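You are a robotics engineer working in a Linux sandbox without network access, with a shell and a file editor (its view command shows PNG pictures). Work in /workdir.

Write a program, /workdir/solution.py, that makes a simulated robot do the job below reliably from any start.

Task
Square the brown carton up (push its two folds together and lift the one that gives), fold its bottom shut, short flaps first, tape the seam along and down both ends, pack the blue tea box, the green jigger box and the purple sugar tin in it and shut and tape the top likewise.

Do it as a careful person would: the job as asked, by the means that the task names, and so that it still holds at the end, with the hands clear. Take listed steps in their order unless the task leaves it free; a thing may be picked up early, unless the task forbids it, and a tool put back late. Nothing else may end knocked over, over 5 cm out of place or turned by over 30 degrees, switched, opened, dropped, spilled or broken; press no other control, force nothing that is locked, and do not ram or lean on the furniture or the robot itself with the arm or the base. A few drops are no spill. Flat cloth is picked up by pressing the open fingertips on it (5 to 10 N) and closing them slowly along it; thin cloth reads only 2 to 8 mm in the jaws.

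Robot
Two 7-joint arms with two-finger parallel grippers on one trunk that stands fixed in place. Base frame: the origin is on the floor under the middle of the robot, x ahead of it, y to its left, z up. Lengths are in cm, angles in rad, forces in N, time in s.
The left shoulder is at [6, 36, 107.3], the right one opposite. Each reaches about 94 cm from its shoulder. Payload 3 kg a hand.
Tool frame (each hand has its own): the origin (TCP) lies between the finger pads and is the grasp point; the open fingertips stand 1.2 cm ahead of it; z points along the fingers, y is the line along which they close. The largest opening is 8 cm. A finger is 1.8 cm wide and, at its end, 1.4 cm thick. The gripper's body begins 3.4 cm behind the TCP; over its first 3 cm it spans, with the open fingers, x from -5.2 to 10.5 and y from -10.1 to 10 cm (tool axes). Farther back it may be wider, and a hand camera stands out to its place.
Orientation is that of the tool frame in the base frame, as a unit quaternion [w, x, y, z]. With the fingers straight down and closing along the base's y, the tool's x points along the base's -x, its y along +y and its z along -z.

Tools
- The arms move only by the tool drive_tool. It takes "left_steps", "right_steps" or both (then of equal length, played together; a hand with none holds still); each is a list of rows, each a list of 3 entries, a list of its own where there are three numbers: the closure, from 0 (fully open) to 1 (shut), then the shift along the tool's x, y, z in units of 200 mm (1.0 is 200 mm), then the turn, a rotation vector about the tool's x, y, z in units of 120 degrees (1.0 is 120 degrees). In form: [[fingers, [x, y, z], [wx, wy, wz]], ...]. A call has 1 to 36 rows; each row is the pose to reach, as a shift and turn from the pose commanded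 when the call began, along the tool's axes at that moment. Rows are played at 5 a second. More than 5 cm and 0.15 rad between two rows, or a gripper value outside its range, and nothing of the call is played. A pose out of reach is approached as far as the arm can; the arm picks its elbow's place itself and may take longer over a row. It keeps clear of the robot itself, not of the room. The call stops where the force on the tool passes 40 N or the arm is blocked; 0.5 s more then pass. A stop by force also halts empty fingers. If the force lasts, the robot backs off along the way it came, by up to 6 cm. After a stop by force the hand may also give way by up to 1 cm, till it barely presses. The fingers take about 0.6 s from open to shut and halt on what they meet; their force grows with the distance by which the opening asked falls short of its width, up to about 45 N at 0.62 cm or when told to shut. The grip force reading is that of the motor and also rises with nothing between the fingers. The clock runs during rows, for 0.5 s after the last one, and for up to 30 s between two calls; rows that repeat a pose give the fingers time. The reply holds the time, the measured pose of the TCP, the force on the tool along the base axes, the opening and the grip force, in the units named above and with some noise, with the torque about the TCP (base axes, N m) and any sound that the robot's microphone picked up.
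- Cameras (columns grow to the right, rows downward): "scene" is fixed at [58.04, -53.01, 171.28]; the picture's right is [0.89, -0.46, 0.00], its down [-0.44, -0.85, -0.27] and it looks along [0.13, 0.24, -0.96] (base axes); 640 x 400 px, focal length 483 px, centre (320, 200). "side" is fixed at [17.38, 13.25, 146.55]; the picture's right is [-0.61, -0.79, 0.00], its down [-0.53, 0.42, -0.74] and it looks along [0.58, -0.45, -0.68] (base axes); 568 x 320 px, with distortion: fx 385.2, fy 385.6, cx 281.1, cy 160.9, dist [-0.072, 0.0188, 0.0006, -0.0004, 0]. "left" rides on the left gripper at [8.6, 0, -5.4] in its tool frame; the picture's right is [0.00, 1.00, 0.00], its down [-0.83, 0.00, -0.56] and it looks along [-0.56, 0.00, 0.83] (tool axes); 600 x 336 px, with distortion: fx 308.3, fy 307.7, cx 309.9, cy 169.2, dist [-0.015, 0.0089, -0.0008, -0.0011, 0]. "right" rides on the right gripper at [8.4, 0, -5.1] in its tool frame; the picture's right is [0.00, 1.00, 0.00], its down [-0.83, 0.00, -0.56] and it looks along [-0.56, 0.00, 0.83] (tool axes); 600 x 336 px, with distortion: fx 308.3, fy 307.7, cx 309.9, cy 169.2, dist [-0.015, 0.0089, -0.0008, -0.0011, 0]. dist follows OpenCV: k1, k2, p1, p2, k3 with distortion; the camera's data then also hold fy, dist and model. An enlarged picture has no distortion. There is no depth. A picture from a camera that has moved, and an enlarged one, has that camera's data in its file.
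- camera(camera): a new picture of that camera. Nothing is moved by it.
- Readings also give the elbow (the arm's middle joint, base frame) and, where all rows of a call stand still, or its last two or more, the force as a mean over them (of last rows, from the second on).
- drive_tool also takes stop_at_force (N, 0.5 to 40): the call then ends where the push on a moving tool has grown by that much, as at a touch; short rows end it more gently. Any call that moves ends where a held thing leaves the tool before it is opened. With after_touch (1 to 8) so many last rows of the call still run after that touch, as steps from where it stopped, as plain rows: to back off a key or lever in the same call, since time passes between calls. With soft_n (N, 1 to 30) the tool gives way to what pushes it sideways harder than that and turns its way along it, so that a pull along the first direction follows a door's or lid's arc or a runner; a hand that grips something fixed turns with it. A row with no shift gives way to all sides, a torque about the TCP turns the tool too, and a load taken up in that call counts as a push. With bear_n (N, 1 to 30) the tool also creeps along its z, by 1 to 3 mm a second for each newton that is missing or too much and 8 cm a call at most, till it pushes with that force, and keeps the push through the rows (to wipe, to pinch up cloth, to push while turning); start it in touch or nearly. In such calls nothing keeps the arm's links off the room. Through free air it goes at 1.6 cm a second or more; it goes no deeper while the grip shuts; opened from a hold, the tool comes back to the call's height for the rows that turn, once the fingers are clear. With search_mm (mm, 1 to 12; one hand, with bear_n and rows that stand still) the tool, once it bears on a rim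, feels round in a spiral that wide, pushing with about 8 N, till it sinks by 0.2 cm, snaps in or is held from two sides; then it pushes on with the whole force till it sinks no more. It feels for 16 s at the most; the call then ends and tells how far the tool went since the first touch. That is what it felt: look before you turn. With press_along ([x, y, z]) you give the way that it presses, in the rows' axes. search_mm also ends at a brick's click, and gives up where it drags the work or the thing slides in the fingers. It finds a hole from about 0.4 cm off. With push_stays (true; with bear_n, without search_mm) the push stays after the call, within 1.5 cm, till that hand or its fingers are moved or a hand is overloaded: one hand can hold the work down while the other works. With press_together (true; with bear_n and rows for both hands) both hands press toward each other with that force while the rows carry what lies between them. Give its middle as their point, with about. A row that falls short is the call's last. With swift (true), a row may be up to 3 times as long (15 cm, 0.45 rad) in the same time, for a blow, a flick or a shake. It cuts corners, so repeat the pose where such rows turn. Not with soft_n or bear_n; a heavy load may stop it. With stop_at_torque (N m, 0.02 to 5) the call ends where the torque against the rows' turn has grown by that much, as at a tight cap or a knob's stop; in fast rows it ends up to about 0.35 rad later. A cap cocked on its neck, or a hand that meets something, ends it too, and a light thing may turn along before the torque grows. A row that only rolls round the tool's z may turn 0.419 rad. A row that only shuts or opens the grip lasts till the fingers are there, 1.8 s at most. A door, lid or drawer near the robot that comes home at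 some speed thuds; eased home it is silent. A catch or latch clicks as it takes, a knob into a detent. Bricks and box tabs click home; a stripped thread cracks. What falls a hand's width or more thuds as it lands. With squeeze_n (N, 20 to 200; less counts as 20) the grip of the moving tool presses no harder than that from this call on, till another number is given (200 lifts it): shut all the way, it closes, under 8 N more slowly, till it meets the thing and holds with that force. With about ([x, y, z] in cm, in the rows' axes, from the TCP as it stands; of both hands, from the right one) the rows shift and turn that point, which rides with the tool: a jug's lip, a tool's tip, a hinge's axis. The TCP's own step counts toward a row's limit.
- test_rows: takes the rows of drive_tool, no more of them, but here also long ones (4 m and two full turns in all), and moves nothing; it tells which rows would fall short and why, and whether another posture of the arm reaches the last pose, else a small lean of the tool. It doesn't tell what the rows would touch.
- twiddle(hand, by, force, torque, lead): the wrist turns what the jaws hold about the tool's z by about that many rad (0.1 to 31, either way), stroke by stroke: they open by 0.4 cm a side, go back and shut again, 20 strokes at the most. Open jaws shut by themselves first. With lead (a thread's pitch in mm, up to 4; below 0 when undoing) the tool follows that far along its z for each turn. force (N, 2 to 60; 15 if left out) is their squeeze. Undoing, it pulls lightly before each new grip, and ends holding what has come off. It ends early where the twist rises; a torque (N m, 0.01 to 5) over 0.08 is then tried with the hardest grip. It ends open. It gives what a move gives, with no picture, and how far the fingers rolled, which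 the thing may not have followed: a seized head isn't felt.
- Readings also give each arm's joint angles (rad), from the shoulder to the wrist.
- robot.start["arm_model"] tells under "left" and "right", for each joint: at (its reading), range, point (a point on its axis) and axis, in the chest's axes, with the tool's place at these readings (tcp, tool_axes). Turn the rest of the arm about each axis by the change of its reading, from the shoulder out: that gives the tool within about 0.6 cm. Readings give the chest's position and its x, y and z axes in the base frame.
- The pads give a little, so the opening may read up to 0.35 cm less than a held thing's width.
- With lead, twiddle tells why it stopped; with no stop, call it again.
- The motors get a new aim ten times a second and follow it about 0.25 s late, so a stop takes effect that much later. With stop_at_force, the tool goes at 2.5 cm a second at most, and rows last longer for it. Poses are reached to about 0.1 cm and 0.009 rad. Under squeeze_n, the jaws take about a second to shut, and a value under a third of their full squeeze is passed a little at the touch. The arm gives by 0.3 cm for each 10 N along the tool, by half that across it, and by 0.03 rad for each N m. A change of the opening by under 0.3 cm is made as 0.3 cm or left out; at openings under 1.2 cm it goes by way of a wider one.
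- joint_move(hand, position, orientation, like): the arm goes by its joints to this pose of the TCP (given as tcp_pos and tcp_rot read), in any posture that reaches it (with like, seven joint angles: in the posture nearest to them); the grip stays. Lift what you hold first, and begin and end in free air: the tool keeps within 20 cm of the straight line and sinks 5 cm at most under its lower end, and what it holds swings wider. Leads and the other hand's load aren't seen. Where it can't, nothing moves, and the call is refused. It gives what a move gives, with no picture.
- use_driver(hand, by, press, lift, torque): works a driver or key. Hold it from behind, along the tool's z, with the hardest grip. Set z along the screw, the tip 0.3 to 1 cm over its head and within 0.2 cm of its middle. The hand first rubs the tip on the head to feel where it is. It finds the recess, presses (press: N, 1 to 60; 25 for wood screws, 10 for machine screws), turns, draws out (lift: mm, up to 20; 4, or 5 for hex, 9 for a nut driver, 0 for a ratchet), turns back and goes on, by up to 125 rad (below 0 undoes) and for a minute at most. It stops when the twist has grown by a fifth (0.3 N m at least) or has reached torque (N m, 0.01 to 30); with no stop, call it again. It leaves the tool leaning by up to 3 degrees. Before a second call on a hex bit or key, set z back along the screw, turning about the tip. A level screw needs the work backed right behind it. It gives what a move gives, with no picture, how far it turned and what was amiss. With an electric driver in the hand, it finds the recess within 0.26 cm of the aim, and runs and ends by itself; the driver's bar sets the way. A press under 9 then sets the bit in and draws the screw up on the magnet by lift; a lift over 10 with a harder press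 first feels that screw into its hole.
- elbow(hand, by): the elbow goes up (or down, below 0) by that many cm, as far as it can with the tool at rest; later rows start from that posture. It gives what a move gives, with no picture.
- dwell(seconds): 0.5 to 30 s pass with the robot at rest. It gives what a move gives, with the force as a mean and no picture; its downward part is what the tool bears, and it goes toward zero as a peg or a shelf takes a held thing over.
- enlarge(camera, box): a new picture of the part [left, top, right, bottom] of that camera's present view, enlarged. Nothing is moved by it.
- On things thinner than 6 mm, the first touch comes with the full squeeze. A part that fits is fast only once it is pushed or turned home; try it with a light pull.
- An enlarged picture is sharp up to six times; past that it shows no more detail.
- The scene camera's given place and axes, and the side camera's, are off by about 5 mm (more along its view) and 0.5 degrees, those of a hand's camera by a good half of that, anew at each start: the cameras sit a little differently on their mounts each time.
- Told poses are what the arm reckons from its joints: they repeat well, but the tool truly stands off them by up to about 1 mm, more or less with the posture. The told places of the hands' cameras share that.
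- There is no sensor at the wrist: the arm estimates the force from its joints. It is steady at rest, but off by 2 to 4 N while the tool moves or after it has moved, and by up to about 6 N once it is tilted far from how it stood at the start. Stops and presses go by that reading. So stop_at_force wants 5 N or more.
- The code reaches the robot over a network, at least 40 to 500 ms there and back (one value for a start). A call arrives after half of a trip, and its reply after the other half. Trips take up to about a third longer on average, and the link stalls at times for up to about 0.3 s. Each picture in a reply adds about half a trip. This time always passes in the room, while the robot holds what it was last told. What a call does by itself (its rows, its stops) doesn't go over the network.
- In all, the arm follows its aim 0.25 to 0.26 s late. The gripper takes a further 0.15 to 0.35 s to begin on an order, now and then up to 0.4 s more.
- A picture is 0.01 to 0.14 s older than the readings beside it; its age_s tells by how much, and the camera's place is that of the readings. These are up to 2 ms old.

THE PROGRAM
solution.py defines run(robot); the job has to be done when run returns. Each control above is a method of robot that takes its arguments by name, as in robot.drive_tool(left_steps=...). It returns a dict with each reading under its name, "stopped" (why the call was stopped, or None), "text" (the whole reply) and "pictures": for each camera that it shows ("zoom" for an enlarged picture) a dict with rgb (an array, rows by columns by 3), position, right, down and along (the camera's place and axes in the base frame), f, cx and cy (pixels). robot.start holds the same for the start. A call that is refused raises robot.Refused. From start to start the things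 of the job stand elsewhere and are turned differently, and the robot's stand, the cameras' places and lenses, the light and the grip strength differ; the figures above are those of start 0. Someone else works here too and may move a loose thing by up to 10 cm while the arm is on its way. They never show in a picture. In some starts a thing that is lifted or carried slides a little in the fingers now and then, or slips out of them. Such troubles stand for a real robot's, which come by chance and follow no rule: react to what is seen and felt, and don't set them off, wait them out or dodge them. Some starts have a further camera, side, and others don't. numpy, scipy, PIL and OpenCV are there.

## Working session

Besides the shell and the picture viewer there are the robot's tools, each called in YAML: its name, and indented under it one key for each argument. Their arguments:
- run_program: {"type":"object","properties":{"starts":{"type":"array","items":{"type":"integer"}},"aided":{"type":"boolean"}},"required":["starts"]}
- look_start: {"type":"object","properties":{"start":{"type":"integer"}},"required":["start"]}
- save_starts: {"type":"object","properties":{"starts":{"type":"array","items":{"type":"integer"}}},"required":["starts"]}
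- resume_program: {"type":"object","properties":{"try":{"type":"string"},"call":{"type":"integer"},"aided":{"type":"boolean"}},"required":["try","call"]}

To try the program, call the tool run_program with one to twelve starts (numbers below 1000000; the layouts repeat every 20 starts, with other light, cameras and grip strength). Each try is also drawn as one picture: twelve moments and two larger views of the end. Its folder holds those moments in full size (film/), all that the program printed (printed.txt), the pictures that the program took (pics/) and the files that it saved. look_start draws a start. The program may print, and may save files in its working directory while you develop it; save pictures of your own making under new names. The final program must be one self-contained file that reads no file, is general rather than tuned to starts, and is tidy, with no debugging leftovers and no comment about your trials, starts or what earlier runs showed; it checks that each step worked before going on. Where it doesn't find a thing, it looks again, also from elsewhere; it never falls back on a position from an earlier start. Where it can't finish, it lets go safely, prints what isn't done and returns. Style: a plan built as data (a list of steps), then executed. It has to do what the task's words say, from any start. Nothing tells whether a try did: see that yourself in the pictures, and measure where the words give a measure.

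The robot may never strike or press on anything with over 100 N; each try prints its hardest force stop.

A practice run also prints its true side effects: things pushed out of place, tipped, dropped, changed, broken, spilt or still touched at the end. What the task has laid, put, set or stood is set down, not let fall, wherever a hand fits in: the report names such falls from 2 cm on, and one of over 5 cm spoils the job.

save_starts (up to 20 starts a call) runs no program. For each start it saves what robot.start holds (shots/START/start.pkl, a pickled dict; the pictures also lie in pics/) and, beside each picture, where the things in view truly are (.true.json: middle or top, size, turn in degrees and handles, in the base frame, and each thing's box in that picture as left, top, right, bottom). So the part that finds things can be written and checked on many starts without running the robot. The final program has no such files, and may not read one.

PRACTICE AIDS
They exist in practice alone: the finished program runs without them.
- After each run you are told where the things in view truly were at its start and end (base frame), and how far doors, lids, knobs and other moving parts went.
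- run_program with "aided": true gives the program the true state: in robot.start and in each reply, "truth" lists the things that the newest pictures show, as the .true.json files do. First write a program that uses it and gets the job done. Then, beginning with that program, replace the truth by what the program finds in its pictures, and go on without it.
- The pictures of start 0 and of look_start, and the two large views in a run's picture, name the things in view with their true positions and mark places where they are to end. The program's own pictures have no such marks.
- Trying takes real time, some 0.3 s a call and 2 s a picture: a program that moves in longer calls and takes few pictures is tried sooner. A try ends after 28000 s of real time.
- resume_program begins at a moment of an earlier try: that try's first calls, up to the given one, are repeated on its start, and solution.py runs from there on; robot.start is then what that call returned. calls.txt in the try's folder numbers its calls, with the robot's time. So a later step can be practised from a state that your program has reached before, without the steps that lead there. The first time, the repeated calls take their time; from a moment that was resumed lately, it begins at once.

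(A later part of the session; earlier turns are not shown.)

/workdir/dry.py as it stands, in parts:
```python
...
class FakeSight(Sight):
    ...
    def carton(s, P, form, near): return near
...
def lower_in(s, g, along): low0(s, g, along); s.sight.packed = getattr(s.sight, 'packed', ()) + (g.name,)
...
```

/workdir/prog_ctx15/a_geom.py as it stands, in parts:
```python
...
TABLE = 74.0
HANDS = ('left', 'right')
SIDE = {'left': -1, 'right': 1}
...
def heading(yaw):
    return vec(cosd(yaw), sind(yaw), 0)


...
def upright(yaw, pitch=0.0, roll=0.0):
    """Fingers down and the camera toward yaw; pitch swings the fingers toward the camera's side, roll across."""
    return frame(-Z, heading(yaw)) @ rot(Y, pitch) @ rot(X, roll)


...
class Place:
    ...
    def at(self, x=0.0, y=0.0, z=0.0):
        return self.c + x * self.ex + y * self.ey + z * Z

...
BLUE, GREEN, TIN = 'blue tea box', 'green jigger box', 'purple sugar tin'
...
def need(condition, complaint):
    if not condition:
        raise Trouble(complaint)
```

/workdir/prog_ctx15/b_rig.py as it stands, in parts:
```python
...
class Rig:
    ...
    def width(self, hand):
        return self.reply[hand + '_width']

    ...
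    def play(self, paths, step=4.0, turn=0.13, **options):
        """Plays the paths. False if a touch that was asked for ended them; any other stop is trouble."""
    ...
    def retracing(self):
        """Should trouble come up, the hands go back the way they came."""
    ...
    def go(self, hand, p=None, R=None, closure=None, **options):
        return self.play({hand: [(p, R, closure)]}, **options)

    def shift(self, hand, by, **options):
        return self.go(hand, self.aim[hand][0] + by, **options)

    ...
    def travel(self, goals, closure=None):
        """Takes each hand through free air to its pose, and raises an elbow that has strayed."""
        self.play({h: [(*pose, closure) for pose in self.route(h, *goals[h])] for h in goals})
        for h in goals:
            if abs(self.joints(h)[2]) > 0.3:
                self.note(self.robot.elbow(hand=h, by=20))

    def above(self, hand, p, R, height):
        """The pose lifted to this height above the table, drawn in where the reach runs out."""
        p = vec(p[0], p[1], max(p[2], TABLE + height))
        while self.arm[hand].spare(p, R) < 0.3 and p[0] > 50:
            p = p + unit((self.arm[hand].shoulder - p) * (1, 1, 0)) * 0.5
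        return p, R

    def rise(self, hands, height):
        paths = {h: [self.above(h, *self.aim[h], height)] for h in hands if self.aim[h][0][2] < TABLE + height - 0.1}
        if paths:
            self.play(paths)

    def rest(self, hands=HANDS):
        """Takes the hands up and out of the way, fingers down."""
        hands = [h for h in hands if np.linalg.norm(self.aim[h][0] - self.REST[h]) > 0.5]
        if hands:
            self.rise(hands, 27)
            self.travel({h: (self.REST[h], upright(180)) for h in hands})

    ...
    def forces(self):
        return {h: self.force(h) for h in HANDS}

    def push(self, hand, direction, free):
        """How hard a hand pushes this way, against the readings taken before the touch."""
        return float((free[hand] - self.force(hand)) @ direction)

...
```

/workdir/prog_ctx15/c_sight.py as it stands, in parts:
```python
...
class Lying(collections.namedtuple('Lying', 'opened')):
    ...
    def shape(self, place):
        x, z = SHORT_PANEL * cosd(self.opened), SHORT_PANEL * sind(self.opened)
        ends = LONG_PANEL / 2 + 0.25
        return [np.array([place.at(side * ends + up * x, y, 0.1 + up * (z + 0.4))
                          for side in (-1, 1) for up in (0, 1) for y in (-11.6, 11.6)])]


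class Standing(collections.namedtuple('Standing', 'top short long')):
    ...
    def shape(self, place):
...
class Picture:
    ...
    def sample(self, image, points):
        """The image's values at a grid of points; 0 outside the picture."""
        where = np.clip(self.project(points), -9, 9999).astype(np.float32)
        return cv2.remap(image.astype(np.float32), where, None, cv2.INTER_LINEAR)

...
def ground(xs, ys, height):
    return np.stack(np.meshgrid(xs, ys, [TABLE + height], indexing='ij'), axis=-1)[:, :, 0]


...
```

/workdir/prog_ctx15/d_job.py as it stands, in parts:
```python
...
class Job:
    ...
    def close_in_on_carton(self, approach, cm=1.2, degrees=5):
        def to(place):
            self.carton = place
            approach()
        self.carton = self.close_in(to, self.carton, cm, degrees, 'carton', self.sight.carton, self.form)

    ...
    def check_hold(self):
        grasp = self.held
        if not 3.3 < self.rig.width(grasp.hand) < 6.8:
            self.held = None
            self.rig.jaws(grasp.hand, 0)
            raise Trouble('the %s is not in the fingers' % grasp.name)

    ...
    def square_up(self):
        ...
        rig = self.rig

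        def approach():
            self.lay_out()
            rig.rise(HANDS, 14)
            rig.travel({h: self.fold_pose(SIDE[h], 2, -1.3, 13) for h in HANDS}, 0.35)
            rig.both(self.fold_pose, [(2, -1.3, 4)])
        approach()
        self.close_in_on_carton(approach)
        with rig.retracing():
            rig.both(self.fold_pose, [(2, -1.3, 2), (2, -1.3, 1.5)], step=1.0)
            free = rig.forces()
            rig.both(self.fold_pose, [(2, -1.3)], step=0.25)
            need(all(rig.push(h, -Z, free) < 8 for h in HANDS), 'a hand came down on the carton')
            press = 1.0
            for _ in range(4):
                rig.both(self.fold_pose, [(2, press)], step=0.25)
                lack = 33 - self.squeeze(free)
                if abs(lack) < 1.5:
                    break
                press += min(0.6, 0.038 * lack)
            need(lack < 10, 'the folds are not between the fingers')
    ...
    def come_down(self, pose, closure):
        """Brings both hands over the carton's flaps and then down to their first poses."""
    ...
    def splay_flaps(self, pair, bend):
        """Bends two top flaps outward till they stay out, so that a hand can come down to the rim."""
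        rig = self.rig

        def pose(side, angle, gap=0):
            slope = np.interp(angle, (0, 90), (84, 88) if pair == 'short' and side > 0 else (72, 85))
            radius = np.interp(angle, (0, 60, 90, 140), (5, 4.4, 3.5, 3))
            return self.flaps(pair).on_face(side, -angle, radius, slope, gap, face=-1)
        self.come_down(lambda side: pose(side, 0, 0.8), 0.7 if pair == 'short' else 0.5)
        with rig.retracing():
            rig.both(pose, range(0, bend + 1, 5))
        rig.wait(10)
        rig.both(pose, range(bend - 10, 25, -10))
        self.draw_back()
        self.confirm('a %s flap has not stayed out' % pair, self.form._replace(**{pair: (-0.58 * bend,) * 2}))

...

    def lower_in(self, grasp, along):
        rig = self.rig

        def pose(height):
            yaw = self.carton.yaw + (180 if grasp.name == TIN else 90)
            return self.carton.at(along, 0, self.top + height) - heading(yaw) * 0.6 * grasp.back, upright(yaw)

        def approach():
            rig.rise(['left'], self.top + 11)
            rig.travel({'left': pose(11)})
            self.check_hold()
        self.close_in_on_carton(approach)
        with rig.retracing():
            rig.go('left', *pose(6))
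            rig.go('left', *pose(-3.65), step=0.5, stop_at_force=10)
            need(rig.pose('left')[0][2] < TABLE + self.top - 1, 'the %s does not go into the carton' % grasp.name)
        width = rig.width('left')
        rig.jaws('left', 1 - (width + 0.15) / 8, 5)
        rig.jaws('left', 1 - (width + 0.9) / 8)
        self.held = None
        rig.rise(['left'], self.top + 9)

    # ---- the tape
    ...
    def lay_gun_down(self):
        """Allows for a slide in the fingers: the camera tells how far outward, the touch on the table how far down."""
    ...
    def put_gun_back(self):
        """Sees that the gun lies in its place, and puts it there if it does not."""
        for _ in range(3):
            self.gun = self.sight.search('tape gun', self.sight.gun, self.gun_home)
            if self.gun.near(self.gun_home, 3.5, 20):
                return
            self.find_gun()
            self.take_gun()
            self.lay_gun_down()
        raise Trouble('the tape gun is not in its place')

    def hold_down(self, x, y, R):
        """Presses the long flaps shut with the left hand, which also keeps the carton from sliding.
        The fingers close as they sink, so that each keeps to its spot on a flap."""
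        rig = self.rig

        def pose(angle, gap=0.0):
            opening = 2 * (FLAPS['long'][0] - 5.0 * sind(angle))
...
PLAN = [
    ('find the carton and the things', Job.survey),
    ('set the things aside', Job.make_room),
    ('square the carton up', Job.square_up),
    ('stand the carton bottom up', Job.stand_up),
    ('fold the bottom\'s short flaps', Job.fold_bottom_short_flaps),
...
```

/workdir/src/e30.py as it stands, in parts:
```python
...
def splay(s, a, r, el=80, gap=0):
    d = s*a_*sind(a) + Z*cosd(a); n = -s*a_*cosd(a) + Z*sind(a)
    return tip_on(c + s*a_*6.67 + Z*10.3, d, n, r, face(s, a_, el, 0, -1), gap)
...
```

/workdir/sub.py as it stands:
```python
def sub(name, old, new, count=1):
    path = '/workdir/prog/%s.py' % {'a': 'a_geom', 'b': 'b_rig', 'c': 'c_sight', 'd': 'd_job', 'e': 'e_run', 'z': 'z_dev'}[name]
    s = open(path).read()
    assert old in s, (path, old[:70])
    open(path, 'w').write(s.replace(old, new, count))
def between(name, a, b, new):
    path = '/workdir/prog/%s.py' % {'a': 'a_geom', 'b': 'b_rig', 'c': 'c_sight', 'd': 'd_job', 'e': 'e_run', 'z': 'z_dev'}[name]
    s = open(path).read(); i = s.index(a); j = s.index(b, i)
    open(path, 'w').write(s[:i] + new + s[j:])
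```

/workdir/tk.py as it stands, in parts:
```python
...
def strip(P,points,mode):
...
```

```bash
cd /workdir && cat prog/z_dev.py && ls runs | tail -15 && ls runs/088*167* 
```

```text
class Counted:
    def __init__(self, robot, n):
        self.robot, self.n, self.start, self.Refused, self.truth = robot, n, robot.start, robot.Refused, {}
    def __getattr__(self, name):
        def call(**kw):
            self.n += 1
            r = getattr(self.robot, name)(**kw)
            if name == 'camera':
                if kw['camera'] == 'scene': self.truth = {}
                self.truth.update({t['name']: t for t in r.get('truth') or []})
            if name in ('drive_tool', 'joint_move'):
                with open('log.txt', 'a') as f:
                    import sys, json
                    fr, where = sys._getframe(1), []
                    while fr: where.append(fr.f_code.co_name); fr = fr.f_back
                    f.write(json.dumps({'n': self.n, 'where': [w for w in where[::-1] if w not in ('run', '<module>', 'play', 'attempt', 'traced', 'go', 'both') and w[0] != '_' and w != 'run_path'], 'hands': [h for h in HANDS if h + '_steps' in kw or kw.get('hand') == h], 'heard': r.get('heard'), 'stopped': r['stopped'], 'clock': r.get('clock'),
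                                        **{k: v for k, v in r.items() if k.startswith(HANDS)}}) + '\n')
            return r
        return call


def view_pose(target, az, el, dist):
    R = upright(az + 180, el - 56)
    return target - (heading(az) * cosd(el) - Z * sind(el)) * dist - R @ vec(8.5, 0, -5.2), R


def inspect(job):
    rig, c = job.rig, job.carton
    rig.rest()
    for h, t, az, el, d in (('left', c.at(-9.85, 0, job.top - 4), c.yaw - 15, 33, 25), ('right', c.at(9.85, 0, job.top - 4), c.yaw + 125, 48, 25)):
        try:
            p, R = view_pose(t, az, el, d)
            rig.travel({h: rig.above(h, p, R, job.top + 12)}, 0); rig.go(h, p, R)
            rig.robot.enlarge(camera=h, box=[160, 60, 460, 280])
            rig.rest()
        except Trouble as e: print('inspect', e)
    print('carton', *np.round(c.c[:2], 2), round(c.yaw, 1))


def drops(job, robot, count):
    rig = job.rig; rng = np.random.default_rng(int(abs(job.carton.c[0]) * 1000))
    for i in range(count):
        try:
            job.find_gun(); job.move_carton('taping'); job.take_gun(); way = job.gun_way(job.gun); kind = rng.choice(['down', 'far1', 'far2', 'far2', 'back']); k = rng.uniform(0, 1)
            mix = lambda a, b, k: (a[0] + (b[0] - a[0]) * k, a[1] @ spin(rotvec_of(a[1].T @ b[1]) * k))
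            f1 = job.roller(14, -4.3, 5, -13)
            a, b = {'down': (way[-1], way[-3]), 'far1': (way[-1], f1), 'far2': (f1, job.roller(13.5, -4.3, 5)), 'back': (job.roller(-4, -3, 5, -19), way[-1])}[kind]
            if kind[:3] == 'far':
                R = rot(job.carton.ey, -12) @ upright(job.carton.yaw + 180); rig.rise(['left'], job.top + 10); job.hold_down(-7, 0, R)
            if kind in ('back', 'far2'): rig.play({'right': [a]})
            rig.play({'right': [mix(a, b, max(0, k - .15)), (*mix(a, b, k), 0.3), (*mix(a, b, min(1, k + .15)), 0.3)]}, step=2.5)
            note('DROP', kind, round(k, 2), 'call', robot.n); job.let_go()
        except Trouble as e: note('  drop trouble', repr(e)); job.let_go()
        def traced(job):
            try: job.put_gun_back()
            except Exception as e:
                import traceback; note('  TROUBLE', robot.n, repr(e), [f.name for f in traceback.extract_tb(e.__traceback__)][1:]); raise
        if not attempt(job, 'recover', traced): print('drop', i, 'not recovered'); return
    print('all drops recovered')


def note(*a):
    with open('sight.txt', 'a') as f: print(*a, file=f)


def spy(robot, name):
    plain = getattr(Sight, name)
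    def finder(self, pictures, *a):
        import time
        DEBUG.clear(); t0 = time.process_time(); p = plain(self, pictures, *a); T = robot.truth; t = None
        near = a[-1] if a and isinstance(a[-1], Place) else None
        if name == 'carton' and a[0] == FLAT: return p
        key = a[0] if name == 'item' else 'teal tape gun' if name == 'gun' else 'brown carton'
        found, lie = p, ''
        if name == 'gun':
            near = a[-1] and a[-1].place
            if p: p, lie = p.place, p.side
        if name in ('item', 'gun', 'flat', 'carton') and key in T:
            t = Place(*T[key]['centre'][:2], T[key]['yaw'])
            if name == 'carton' and isinstance(a[0], Standing): t = t.shifted(0, 6.67 if T[key]['centre'][2] > 83 else -6.67)
        err = lambda q: '%+.1f %+.1f %+.0f' % (*(q.c - t.c)[:2], wrap(q.yaw - t.yaw, 180))
        dbg = ' '.join('%.2f' % v for d in DEBUG for x in d[1:] for v in np.ravel(x))
        flaps = ' '.join('%s=%.0f' % (''.join(w[0] for w in n[13:].split()), v['now']) for n, v in sorted(T.items()) if 'now' in v) if name == 'carton' else ''
        if name == 'taped': dbg += ' at %.2f %.2f %.1f %.2f' % (*a[0].c[:2], a[0].yaw, a[1])
        note('  #%d' % robot.n, name, a[0][:5] if name in ('item', 'inside') else lie, p if name in ('item', 'gun', 'flat', 'carton', 'table_edge') else '', '[%s]' % dbg,
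             ('err ' + err(p)) if t and p else ('true %s' % t) if t else '', ('reck ' + err(near)) if t and near else '', flaps, '%.1fs' % (time.process_time() - t0))
        return found
    setattr(Sight, name, finder)


def run(robot):
    import json, traceback
    robot = Counted(robot, STATE['call'] if STATE else 0)
    for name in ('item', 'gun', 'flat', 'carton', 'prefers', 'inside', 'taped', 'table_edge'): spy(robot, name)
    seat0 = Sight.handle_depth
    def seat(s): v = seat0(s); note('  #%d seat' % robot.n, np.round(v, 2)); return v
    Sight.handle_depth = seat
    job = Job(robot)
    P = lambda p: p and [*p.c[:2], p.yaw]
    Q = lambda p: p and Place(*p)
    if STATE:
        job.items = {n: Q(p) for n, p in STATE['items'].items()}
        job.carton, job.gun, job.gun_home = Q(STATE['carton']), STATE['gun'] and Gun(Q(STATE['gun'])), STATE['home'] and Gun(Q(STATE['home']))
        job.gun_tilt = STATE.get('tilt', 0)
        job.form = eval(STATE['form'])
        if STATE['aim']: job.rig.closure = STATE['closure']; job.rig.aim = {h: (np.array(p), np.array(R)) for h, (p, R) in STATE['aim'].items()}
        job.bench = Bench(STATE['edge']); job.sight.edge = STATE['edge']
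        job.sight.white = {k: v and np.array(v) for k, v in STATE['white'].items()}
    for k, (words, action, *args) in enumerate(PLAN):
        if k < FIRST: continue
        with open('states.txt', 'a') as f:
            f.write(json.dumps({'step': k, 'call': robot.n, 'items': {n: P(p) for n, p in job.items.items()}, 'carton': P(job.carton), 'gun': P(job.gun and job.gun.place), 'home': P(job.gun_home and job.gun_home.place), 'form': repr(job.form), 'tilt': job.gun_tilt, 'edge': job.sight.edge,
                                'white': {c: v if v is None else np.array(v, float).tolist() for c, v in job.sight.white.items()}, 'closure': job.rig.closure, 'aim': {h: [p.tolist(), R.tolist()] for h, (p, R) in job.rig.aim.items()}}) + '\n')
        if k > LAST: break
        note('%d %s (call %d, t=%.0f)' % (k, words, robot.n, job.rig.reply.get('clock', 0)))
        def traced(job, *args):
            try: action(job, *args)
            except Exception as e:
                tb = [f.name for f in traceback.extract_tb(e.__traceback__)][1:]
                print('step', k, 'call', robot.n, tb[-4:]); note('  TROUBLE', robot.n, repr(e), tb)
                if not RETRY: raise SystemError(repr(e))
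                raise
        try:
            if not attempt(job, words, traced, *args): print('GAVE UP at', k); break
        except Exception as e:
            print('FAILED', k, traceback.format_exc()[-500:] if RETRY else e); break
    else:
        print('ALL DONE t=%.0f' % job.rig.reply['clock'])
    if DROPS: drops(job, robot, DROPS)
    if job.carton: print('carton', *np.round(job.carton.c[:2], 2), round(job.carton.yaw, 1))
087_start77
087_start78
087_start79
088_start161
088_start162
088_start163
088_start164
088_start167
088_start168
088_start169
088_start170
088_start172
088_start173
088_start174
088_start176
calls.txt
film
film.png
log.txt
pics
printed.txt
sight.txt
solution.py
states.txt
```

```bash
cd /workdir && head -30 runs/088_start167/printed.txt | cut -c1-200; grep -n "TROUBLE\|^1[12] " runs/088_start167/sight.txt | cut -c1-220 | head -12; python3 - <<'E'
import json
L=[json.loads(l) for l in open('/workdir/runs/088_start167/log.txt')]
for j in L[-42:-20]:
    print(j['n'],j['where'][-3:],j['hands'],j['stopped'] and j['stopped'][:30],[round(v,1) for v in j['left_tcp_pos']],[round(v,1) for v in j['right_tcp_pos']])
E
```

```text
step 12 call 348 ['splay_flaps', 'both', 'play', 'need']
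bend the top's short flaps out: a move was stopped: stopped in row 23 (right hand): the force on the tool passed its limit at 40 N (the readings are from after the stop); the commanded pose is now the
step 12 call 364 ['splay_flaps', 'both', 'play', 'need']
bend the top's short flaps out: a move was stopped: stopped in row 21 (right hand): the force on the tool passed its limit at 40 N (the readings are from after the stop); the commanded pose is now the
letting go: an arm fell short of its aim
step 12 call 372 ['approach', 'travel', 'play', 'need']
bend the top's short flaps out: an arm fell short of its aim
letting go: an arm fell short of its aim
step 12 call 375 ['approach', 'travel', 'play', 'need']
bend the top's short flaps out: an arm fell short of its aim
letting go: an arm fell short of its aim
step 12 call 383 ['splay_flaps', 'come_down', 'play', 'need']
bend the top's short flaps out: an arm fell short of its aim
letting go: an arm fell short of its aim
step 12 call 385 ['approach', 'travel', 'play', 'need']
bend the top's short flaps out: an arm fell short of its aim
letting go: an arm fell short of its aim
step 12 call 387 ['approach', 'travel', 'play', 'need']
bend the top's short flaps out: an arm fell short of its aim
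letting go: an arm fell short of its aim
step 12 call 389 ['approach', 'travel', 'play', 'need']
bend the top's short flaps out: an arm fell short of its aim
letting go: an arm fell short of its aim
GAVE UP at 12
carton 76.97 -11.75 -16.0
66:11 bend the top's long flaps out (call 322, t=485)
72:12 bend the top's short flaps out (call 339, t=519)
74:  TROUBLE 348 Trouble('a move was stopped: stopped in row 23 (right hand): the force on the tool passed its limit at 40 N (the readings are from after the stop); the commanded pose is now the measured one') ['splay_fl
77:  TROUBLE 364 Trouble('a move was stopped: stopped in row 21 (right hand): the force on the tool passed its limit at 40 N (the readings are from after the stop); the commanded pose is now the measured one') ['splay_fl
79:  TROUBLE 372 Trouble('an arm fell short of its aim') ['splay_flaps', 'come_down', 'close_in_on_carton', 'close_in', 'to', 'approach', 'travel', 'play', 'need']
80:  TROUBLE 375 Trouble('an arm fell short of its aim') ['splay_flaps', 'come_down', 'close_in_on_carton', 'close_in', 'to', 'approach', 'travel', 'play', 'need']
82:  TROUBLE 383 Trouble('an arm fell short of its aim') ['splay_flaps', 'come_down', 'play', 'need']
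83:  TROUBLE 385 Trouble('an arm fell short of its aim') ['splay_flaps', 'come_down', 'close_in_on_carton', 'close_in', 'to', 'approach', 'travel', 'play', 'need']
84:  TROUBLE 387 Trouble('an arm fell short of its aim') ['splay_flaps', 'come_down', 'close_in_on_carton', 'close_in', 'to', 'approach', 'travel', 'play', 'need']
85:  TROUBLE 389 Trouble('an arm fell short of its aim') ['splay_flaps', 'come_down', 'close_in_on_carton', 'close_in', 'to', 'approach', 'travel', 'play', 'need']
307 ['close_in', 'to', 'approach'] ['left', 'right'] None [70.5, 2.7, 85.3] [63.1, -20.8, 85.3]
312 ['turn_over', 'carry'] ['left', 'right'] None [69.5, 0.1, 85.2] [64.2, -18.1, 85.3]
313 ['turn_over', 'carry', 'grip_walls'] ['left', 'right'] None [69.4, -1.0, 85.3] [64.6, -16.8, 85.3]
314 ['turn_over', 'carry'] ['left', 'right'] None [69.2, -1.1, 89.6] [63.9, -16.7, 89.5]
315 ['turn_over', 'carry'] ['left', 'right'] None [69.4, -1.2, 80.8] [63.8, -16.8, 80.8]
316 ['turn_over', 'carry'] ['left', 'right'] None [69.5, -0.3, 80.2] [63.5, -17.8, 80.2]
317 ['turn_over', 'carry'] ['left', 'right'] None [70.9, 3.5, 82.4] [62.1, -21.5, 82.3]
318 ['turn_over', 'carry'] ['left', 'right'] None [71.8, 6.1, 97.5] [61.1, -24.1, 97.5]
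323 ['to', 'approach', 'travel'] ['left', 'right'] None [63.7, -2.3, 95.5] [60.5, -12.2, 95.5]
330 ['splay_flaps', 'come_down'] ['left', 'right'] None [63.6, -2.4, 90.8] [60.5, -12.3, 90.7]
331 ['splay_flaps'] ['left', 'right'] None [65.3, 2.3, 83.8] [59.0, -16.9, 83.7]
333 ['splay_flaps'] ['left', 'right'] None [64.8, 0.8, 89.7] [59.5, -15.5, 89.7]
334 ['splay_flaps', 'draw_back', 'rise'] ['left', 'right'] None [64.7, 0.9, 95.5] [59.5, -15.5, 95.4]
335 ['splay_flaps', 'draw_back'] ['left', 'right'] None [64.8, 9.8, 95.5] [59.4, -24.5, 95.5]
340 ['to', 'approach', 'travel'] ['left', 'right'] None [56.6, -8.8, 95.6] [72.1, -14.0, 95.4]
346 ['splay_flaps', 'come_down'] ['left', 'right'] None [56.9, -9.0, 91.8] [72.2, -14.0, 90.3]
347 ['splay_flaps'] ['left', 'right'] stopped in row 23 (right hand) [51.2, -7.1, 84.2] [78.7, -15.9, 87.1]
348 ['splay_flaps', 'retracing'] ['left', 'right'] None [56.8, -8.9, 90.4] [72.0, -14.0, 90.0]
349 ['let_go', 'rest', 'rise'] ['left', 'right'] None [56.7, -9.0, 101.0] [72.1, -14.1, 100.7]
350 ['let_go', 'rest', 'travel'] ['left', 'right'] None [45.9, 30.0, 106.0] [44.0, -46.1, 105.8]
352 ['to', 'approach', 'travel'] ['left', 'right'] None [56.7, -9.0, 95.5] [72.0, -14.1, 95.2]
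357 ['to', 'approach', 'travel'] ['left', 'right'] None [63.5, -10.6, 95.6] [78.9, -15.5, 95.3]
```

```bash
cd /workdir && python3 - <<'E'
import json
L=[json.loads(l) for l in open('/workdir/runs/088_start167/log.txt')]
for j in L[-20:]:
    print(j['n'],j['where'][-2:],j['stopped'] and j['stopped'][:30],[round(v,1) for v in j['left_tcp_pos']],[round(v,1) for v in j['right_tcp_pos']],[round(v,1) for v in j['left_joint angles']],[round(v,1) for v in j['right_joint angles']])
E
sed -n '366,369p' runs/088_start167/calls.txt | cut -c1-700
```

```text
362 ['splay_flaps', 'come_down'] None [63.6, -10.7, 90.5] [78.9, -15.5, 90.0] [0.7, 0.7, -0.0, 1.6, -0.2, 0.6, 0.6] [0.1, 1.0, 0.3, 1.0, -0.2, 1.3, -2.5]
363 ['splay_flaps'] stopped in row 21 (right hand) [59.4, -9.3, 85.5] [84.2, -17.0, 87.0] [0.6, 0.7, 0.1, 1.7, -0.1, 0.7, 0.5] [0.2, 1.3, 0.0, 0.4, -0.0, 1.4, -2.6]
364 ['splay_flaps', 'retracing'] None [63.0, -10.5, 90.5] [78.9, -15.5, 90.2] [0.7, 0.6, -0.0, 1.7, -0.2, 0.6, 0.6] [0.2, 0.9, 0.1, 1.0, 0.0, 1.3, -2.6]
365 ['rest', 'rise'] None [63.0, -10.5, 91.3] [78.9, -15.5, 93.8] [0.7, 0.6, -0.0, 1.7, -0.2, 0.6, 0.6] [0.2, 0.9, 0.1, 1.0, -0.0, 1.3, -2.6]
366 ['approach', 'rise'] None [63.0, -10.5, 93.9] [79.0, -15.5, 95.5] [0.7, 0.6, 0.0, 1.7, -0.2, 0.6, 0.6] [0.2, 0.9, 0.1, 1.0, -0.0, 1.4, -2.6]
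367 ['approach', 'travel'] None [63.4, -10.6, 93.8] [79.0, -15.4, 95.5] [0.9, 0.6, -0.2, 1.7, -0.0, 0.6, 0.4] [0.2, 0.9, 0.1, 1.0, 0.0, 1.3, -2.6]
372 ['approach', 'travel'] None [63.9, -10.8, 93.8] [79.3, -15.8, 95.4] [0.9, 0.6, -0.2, 1.6, -0.0, 0.6, 0.4] [0.2, 0.9, 0.1, 1.0, 0.0, 1.4, -2.6]
373 ['rest', 'rise'] None [63.9, -10.8, 94.4] [79.3, -15.8, 98.3] [0.9, 0.6, -0.2, 1.6, -0.0, 0.6, 0.4] [0.2, 0.9, 0.1, 0.9, -0.0, 1.4, -2.6]
374 ['approach', 'rise'] None [63.8, -10.7, 95.5] [79.3, -15.8, 98.3] [0.9, 0.6, -0.2, 1.6, -0.0, 0.6, 0.4] [0.2, 0.9, 0.1, 0.9, -0.0, 1.4, -2.6]
375 ['approach', 'travel'] None [64.1, -10.9, 95.6] [79.6, -16.0, 97.8] [0.9, 0.6, -0.2, 1.6, -0.0, 0.6, 0.4] [0.2, 0.9, 0.1, 0.9, -0.0, 1.4, -2.6]
376 ['rest', 'rise'] None [64.1, -10.9, 96.1] [79.6, -16.0, 99.4] [0.9, 0.6, -0.2, 1.6, -0.0, 0.7, 0.4] [0.2, 0.9, 0.1, 0.9, -0.0, 1.5, -2.6]
377 ['approach', 'travel'] None [68.2, -12.2, 95.5] [80.8, -17.5, 93.9] [0.8, 0.7, -0.2, 1.4, -0.0, 0.7, 0.4] [-0.2, 1.4, 1.4, 0.8, -1.2, 1.6, -2.3]
383 ['splay_flaps', 'come_down'] None [68.3, -12.3, 92.2] [81.6, -17.3, 91.9] [0.8, 0.8, -0.2, 1.4, -0.0, 0.7, 0.4] [-0.2, 1.4, 1.3, 0.7, -1.2, 1.6, -2.4]
384 ['rest', 'rise'] None [68.3, -12.3, 96.6] [80.7, -17.6, 98.0] [0.8, 0.7, -0.2, 1.4, -0.0, 0.8, 0.4] [-0.2, 1.3, 1.3, 0.7, -1.1, 1.7, -2.4]
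385 ['approach', 'travel'] None [68.2, -12.4, 96.3] [80.7, -17.6, 97.8] [0.8, 0.7, -0.2, 1.4, -0.0, 0.8, 0.4] [-0.1, 1.3, 1.3, 0.6, -1.1, 1.8, -2.4]
386 ['rest', 'rise'] None [68.2, -12.4, 97.5] [80.2, -17.7, 99.4] [0.8, 0.7, -0.2, 1.4, -0.0, 0.8, 0.4] [-0.1, 1.3, 1.3, 0.6, -1.1, 1.8, -2.4]
387 ['approach', 'travel'] None [68.2, -12.3, 97.3] [80.2, -17.7, 99.2] [0.8, 0.7, -0.2, 1.4, -0.0, 0.8, 0.4] [-0.1, 1.3, 1.3, 0.6, -1.1, 1.8, -2.4]
388 ['rest', 'rise'] None [68.2, -12.4, 97.6] [79.8, -17.8, 100.2] [0.8, 0.7, -0.2, 1.4, -0.0, 0.8, 0.4] [-0.2, 1.3, 1.3, 0.7, -1.1, 1.8, -2.4]
389 ['approach', 'travel'] None [68.2, -12.3, 97.3] [79.9, -17.8, 99.8] [0.8, 0.7, -0.2, 1.4, -0.0, 0.8, 0.4] [-0.1, 1.3, 1.3, 0.6, -1.1, 1.8, -2.5]
390 ['rest', 'rise'] None [68.3, -12.3, 97.4] [79.3, -17.8, 100.4] [0.8, 0.7, -0.2, 1.4, -0.0, 0.8, 0.4] [-0.2, 1.3, 1.3, 0.7, -1.1, 1.8, -2.4]
366 569.0 s drive_tool
367 572.4 s drive_tool
368 572.5 s camera
369 572.6 s camera
```

```bash
cd /workdir && python3 - <<'E'
from sub import *
sub('d', """        self.close_in_on_carton(approach)
        rig.play({h: [rig.above(h, *pose(SIDE[h]), self.top + 9.5), pose(SIDE[h])] for h in HANDS}, step=2.5)
""", """        self.close_in_on_carton(approach)
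        free = rig.forces()
        with rig.retracing():
            rig.play({h: [rig.above(h, *pose(SIDE[h]), self.top + 9.5), pose(SIDE[h])] for h in HANDS}, step=2.5)
            need(all(rig.push(h, -Z, free) < 12 for h in HANDS), 'a hand came down on a flap')
""")
sub('d', """        self.come_down(lambda side: pose(side, 0, 0.8), 0.7 if pair == 'short' else 0.5)
""", """        gap, closure = (1.8, 0.7) if pair == 'short' else (1.3, 0.5)
        self.come_down(lambda side: pose(side, 0, gap), closure)
""")
between('d', "    def lower_in(self, grasp, along):", "        width = rig.width('left')", '''    def lower_in(self, grasp, along):
        """Where the thing comes down on something, it is tried a little to either side."""
        rig = self.rig

        def pose(height, nudge=0.0):
            yaw = self.carton.yaw + (180 if grasp.name == TIN else 90)
            return self.carton.at(along + nudge, 0, self.top + height) - heading(yaw) * 0.6 * grasp.back, upright(yaw)

        def approach():
            rig.rise(['left'], self.top + 11)
            rig.travel({'left': pose(11)})
            self.check_hold()

        def goes_in(nudge):
            rig.rise(['left'], self.top + 6)
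            rig.go('left', *pose(6, nudge))
            rig.go('left', *pose(-3.65, nudge), step=0.5, stop_at_force=10)
            return rig.pose('left')[0][2] < TABLE + self.top - 1
        self.close_in_on_carton(approach)
        with rig.retracing():
            need(any(map(goes_in, (0, 0.8, -0.8))), 'the %s does not go into the carton' % grasp.name)
''')
sub('d', """            self.lay_gun_down()
        rig.rest()


PLAN""", """            self.lay_gun_down()
        try:
            rig.rest()
        except Trouble:
            rig.shift('left', Y * 12 + Z * 3)
            rig.rest()


PLAN""")
E
python3 dry.py 7 2 15 v last=12 | grep "START\| 11 \| 12 "
```

```text
START 7
  11 bend the top's l: miss 0.03 right 659 [0.23, 0.35, 0.1, 2.2, 0.13, 0.51, -1.01] | gap 0.0 540 | wrists 22.4 540 | low 11.9 left 657 | margin 0.76 right q4 540 | spare 7.5 left 540
  12 bend the top's s: miss 0.03 right 544 [0.11, 0.69, 0.25, 1.5, -0.11, 1.05, -2.43] | gap 2.7 540 | wrists 21.3 540 | low 12.6 left 657 | margin 0.79 right q2 657 | spare 4.7 right 657
START 2
  11 bend the top's l: miss 0.03 right 659 [0.23, 0.35, 0.1, 2.2, 0.13, 0.52, -1.01] | gap 0.0 540 | wrists 22.4 540 | low 11.9 left 657 | margin 0.76 right q4 540 | spare 7.5 left 540
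  12 bend the top's s: miss 0.03 right 544 [0.11, 0.69, 0.25, 1.5, -0.11, 1.05, -2.43] | gap 2.7 540 | wrists 21.3 540 | low 12.6 left 657 | margin 0.79 right q2 657 | spare 4.7 right 657
START 15
  11 bend the top's l: miss 0.03 right 659 [0.22, 0.37, 0.1, 2.17, 0.12, 0.53, -1.01] | gap 0.0 540 | wrists 22.4 540 | low 11.9 left 657 | margin 0.79 right q4 540 | spare 6.6 left 540
  12 bend the top's s: miss 0.03 right 544 [0.1, 0.73, 0.26, 1.45, -0.13, 1.07, -2.42] | gap 2.7 540 | wrists 21.4 540 | low 12.6 left 657 | margin 0.74 right q2 657 | spare 3.7 right 657
```

```bash
cd /workdir && python3 - <<'E'
from sub import *
sub('d', "(84, 88) if pair == 'short' and side > 0 else (72, 85))", "(84, 88) if pair == 'short' and side > 0 else (72 - 4 * gap, 85))")
E
python3 dry.py 7 15 v last=12 | grep "START\| 11 \| 12 "; sed -n 536,545p prog/d_job.py
```

```text
START 7
  11 bend the top's l: miss 0.03 right 659 [0.28, 0.35, 0.05, 2.2, 0.16, 0.52, -1.03] | gap 1.3 540 | wrists 23.2 657 | low 11.9 left 657 | margin 0.76 right q4 540 | spare 7.6 left 540
  12 bend the top's s: miss 0.03 right 544 [0.14, 0.69, 0.2, 1.5, -0.07, 1.05, -2.44] | gap 3.4 540 | wrists 22.9 540 | low 12.6 left 657 | margin 0.79 right q2 657 | spare 4.7 right 657
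START 15
  11 bend the top's l: miss 0.03 right 659 [0.27, 0.37, 0.06, 2.16, 0.15, 0.53, -1.03] | gap 1.3 540 | wrists 23.2 657 | low 11.9 left 657 | margin 0.79 right q4 540 | spare 6.6 left 540
  12 bend the top's s: miss 0.03 right 544 [0.13, 0.72, 0.22, 1.45, -0.09, 1.07, -2.44] | gap 3.4 540 | wrists 23.0 540 | low 12.6 left 657 | margin 0.75 right q2 657 | spare 3.7 right 657
        rig = self.rig

        def approach():
            rig.rise(HANDS, self.top + 11)
            rig.travel({h: rig.above(h, *pose(SIDE[h]), self.top + 11) for h in HANDS}, closure)
        self.close_in_on_carton(approach)
        free = rig.forces()
        with rig.retracing():
            rig.play({h: [rig.above(h, *pose(SIDE[h]), self.top + 9.5), pose(SIDE[h])] for h in HANDS}, step=2.5)
            need(all(rig.push(h, -Z, free) < 12 for h in HANDS), 'a hand came down on a flap')
```

```bash
cd /workdir && python3 - <<'E'
from sub import *
between('c', "    def strip(self, points):", "def ground(", '''    def strip(self, points):
        """For each row of points, how much a band about half as wide as the row differs from both of its sides:
        in colour, or in tint alone, which a shadow leaves as it is."""
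        colours, free = self.sample(self.logs, points), self.sample(self.free, points) > 0.9
        contrasts = []
        for values, middle in itertools.product((colours, colours - colours.mean(axis=2, keepdims=True)),
                                                range(16, points.shape[1] - 16)):
            band, *sides = (np.median(values[:, middle + a:middle + b], axis=1) for a, b in ((-6, 7), (-16, -12), (13, 17)))
            left, right = (band - side for side in sides)
            alike = np.maximum(np.sum(left * right, axis=1), 0) / (np.linalg.norm([left, right], axis=2).max(axis=0) + 1e-6)
            contrasts.append(alike * free[:, middle - 16:middle + 17].all(axis=1))
        return np.max(contrasts, axis=0)


''')
E
cat rp.py | head -50; timeout 500 python3 tk.py 088_start172 088_start161 088_start176
```

```text
"""replay a look: rp.py RUN CALL  (form, place from sight.txt/states.txt)"""
import sys, glob, json, os, re, pickle, copy
from st import *
def pictures_of(d):
    calls = [int(l.split()[0]) for l in open(d + '/calls.txt') if l.split()[-1] in ('camera', 'enlarge') or ' camera' in l and 'refused' not in l]
    files = sorted((f for f in glob.glob(d + '/pics/*.png') if not os.path.basename(f).startswith('000')), key=lambda f: int(os.path.basename(f).split('_')[0]))
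    return dict(zip(calls[::-1], files[::-1]))
class Replay:
    class Refused(Exception): pass
    def __init__(s, run, call):
        s.d = d = glob.glob('/workdir/runs/%s*' % run)[0]; k = int(d.split('start')[-1])
        s.start = dict(pickle.load(open('/workdir/shots/%d/start.pkl' % (k % 20), 'rb')))
        for j in map(json.loads, open(d + '/log.txt')):
            if j['n'] <= call: s.start.update({a: b for a, b in j.items() if a.startswith(HANDS)})
        P = pictures_of(d); s.pics = {}
        for c in range(call, call - 4, -1):
            if c in P:
                cam = P[c].split('_')[-1][:-4]
                if cam in s.pics: break
                s.pics[cam] = dict(json.load(open(P[c][:-4] + '.json')), rgb=cv2.imread(P[c])[..., ::-1].copy())
                if cam == 'scene': break
        S = [json.loads(l) for l in open(d + '/states.txt')]
        s.state = [j for j in S if j['call'] < call][-1]
        s.white = {c: v and np.array(v) for c, v in S[-1]['white'].items()}
    def camera(s, camera):
        if camera not in s.pics: raise s.Refused()
        return dict(s.start, pictures={camera: s.pics[camera]})
def replay(run, call):
    r = Replay(run, call); S = Sight(Rig(r)); S.white = dict(r.white); S.edge = r.state['edge']; S.look(); return r, S
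def outline(im, P, solids, col):
    for s in solids:
        m = P.draw([s]).astype(np.uint8); cv2.drawContours(im, cv2.findContours(m, cv2.RETR_LIST, cv2.CHAIN_APPROX_NONE)[0], -1, col, 1)
def show(r, S, shapes, votes=None):
    ims = []; E = votes or S.board(S.pictures, Place(67,-9,0))
    for cam, P, v in zip([c for c in S.white], S.pictures, E.votes):
        im = r.pics[cam]['rgb'][..., ::-1].astype(np.float32) * .75
        im[..., 1] += 90 * np.maximum(v, 0); im[..., 2] += 90 * np.maximum(-v, 0); im[..., 0] += 70 * ~P.free
        im = np.ascontiguousarray(np.clip(im, 0, 255).astype(np.uint8))
        for sh, col in zip(shapes, ((0, 255, 255), (255, 0, 255))): outline(im, P, sh, col)
        ims.append(im)
    return ims
def truth_at(d, call):
    for l in open(d + '/sight.txt'):
        if l.startswith('  #%d carton' % call):
            p = [float(v) for v in re.search(r'\(([-\d.]+), ([-\d.]+), ([-\d.]+) deg', l).groups()]
            e = re.search(r'err (\S+) (\S+) (\S+)', l); k = re.search(r'reck (\S+) (\S+) (\S+)', l)
            t = np.array(p) - ([float(v) for v in e.groups()] if e else 0)
            return Place(*t), Place(*(t + ([float(v) for v in k.groups()] if k else 0))), Place(*p)
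if __name__ == '__main__':
    ims = []
tart172 16.9 0.08/0.08 0.73/0.74 0.24/0.26 0.00/0.00 0.00/0.00 | 0.13/0.19 0.58/0.61 0.05/0.05 0.00/0.00 0.00/0.01 |
tart172 10.5 0.10/0.12 0.55/0.64 0.41/0.41 0.06/0.10 0.18/0.72 | 0.17/0.22 0.49/0.54 0.07/0.08 0.11/0.11 0.00/0.09 |
tart161 16.9 0.19/0.19 0.74/0.75 0.11/0.22 0.00/0.02 0.00/0.00 | 0.46/0.49 0.59/0.60 0.05/0.05 0.01/0.01 0.01/0.01 |
tart161 10.5 0.14/0.15 0.47/0.55 0.34/0.42 0.04/0.14 0.65/0.73 | 0.50/0.51 0.44/0.48 0.07/0.08 0.14/0.14 0.12/0.13 |
tart176 16.9 0.27/0.28 0.84/0.85 0.14/0.18 0.05/0.06 0.00/0.00 | 0.28/0.28 0.68/0.68 0.05/0.05 0.01/0.01 0.01/0.01 |
tart176 10.5 0.25/0.26 0.80/0.80 0.33/0.36 0.84/0.84 0.59/0.65 | 0.22/0.23 0.60/0.60 0.05/0.06 0.58/0.59 0.10/0.11 |
```

```bash
cd /workdir
./build && python3 -c "import ast;ast.parse(open('solution.py').read())" && python3 dry.py 7 15
```

```text
START 7
  calls 336 rows 2566
START 15
  16 fold the top's s: spare 0.1 right 544
  calls 378 rows 3037
```

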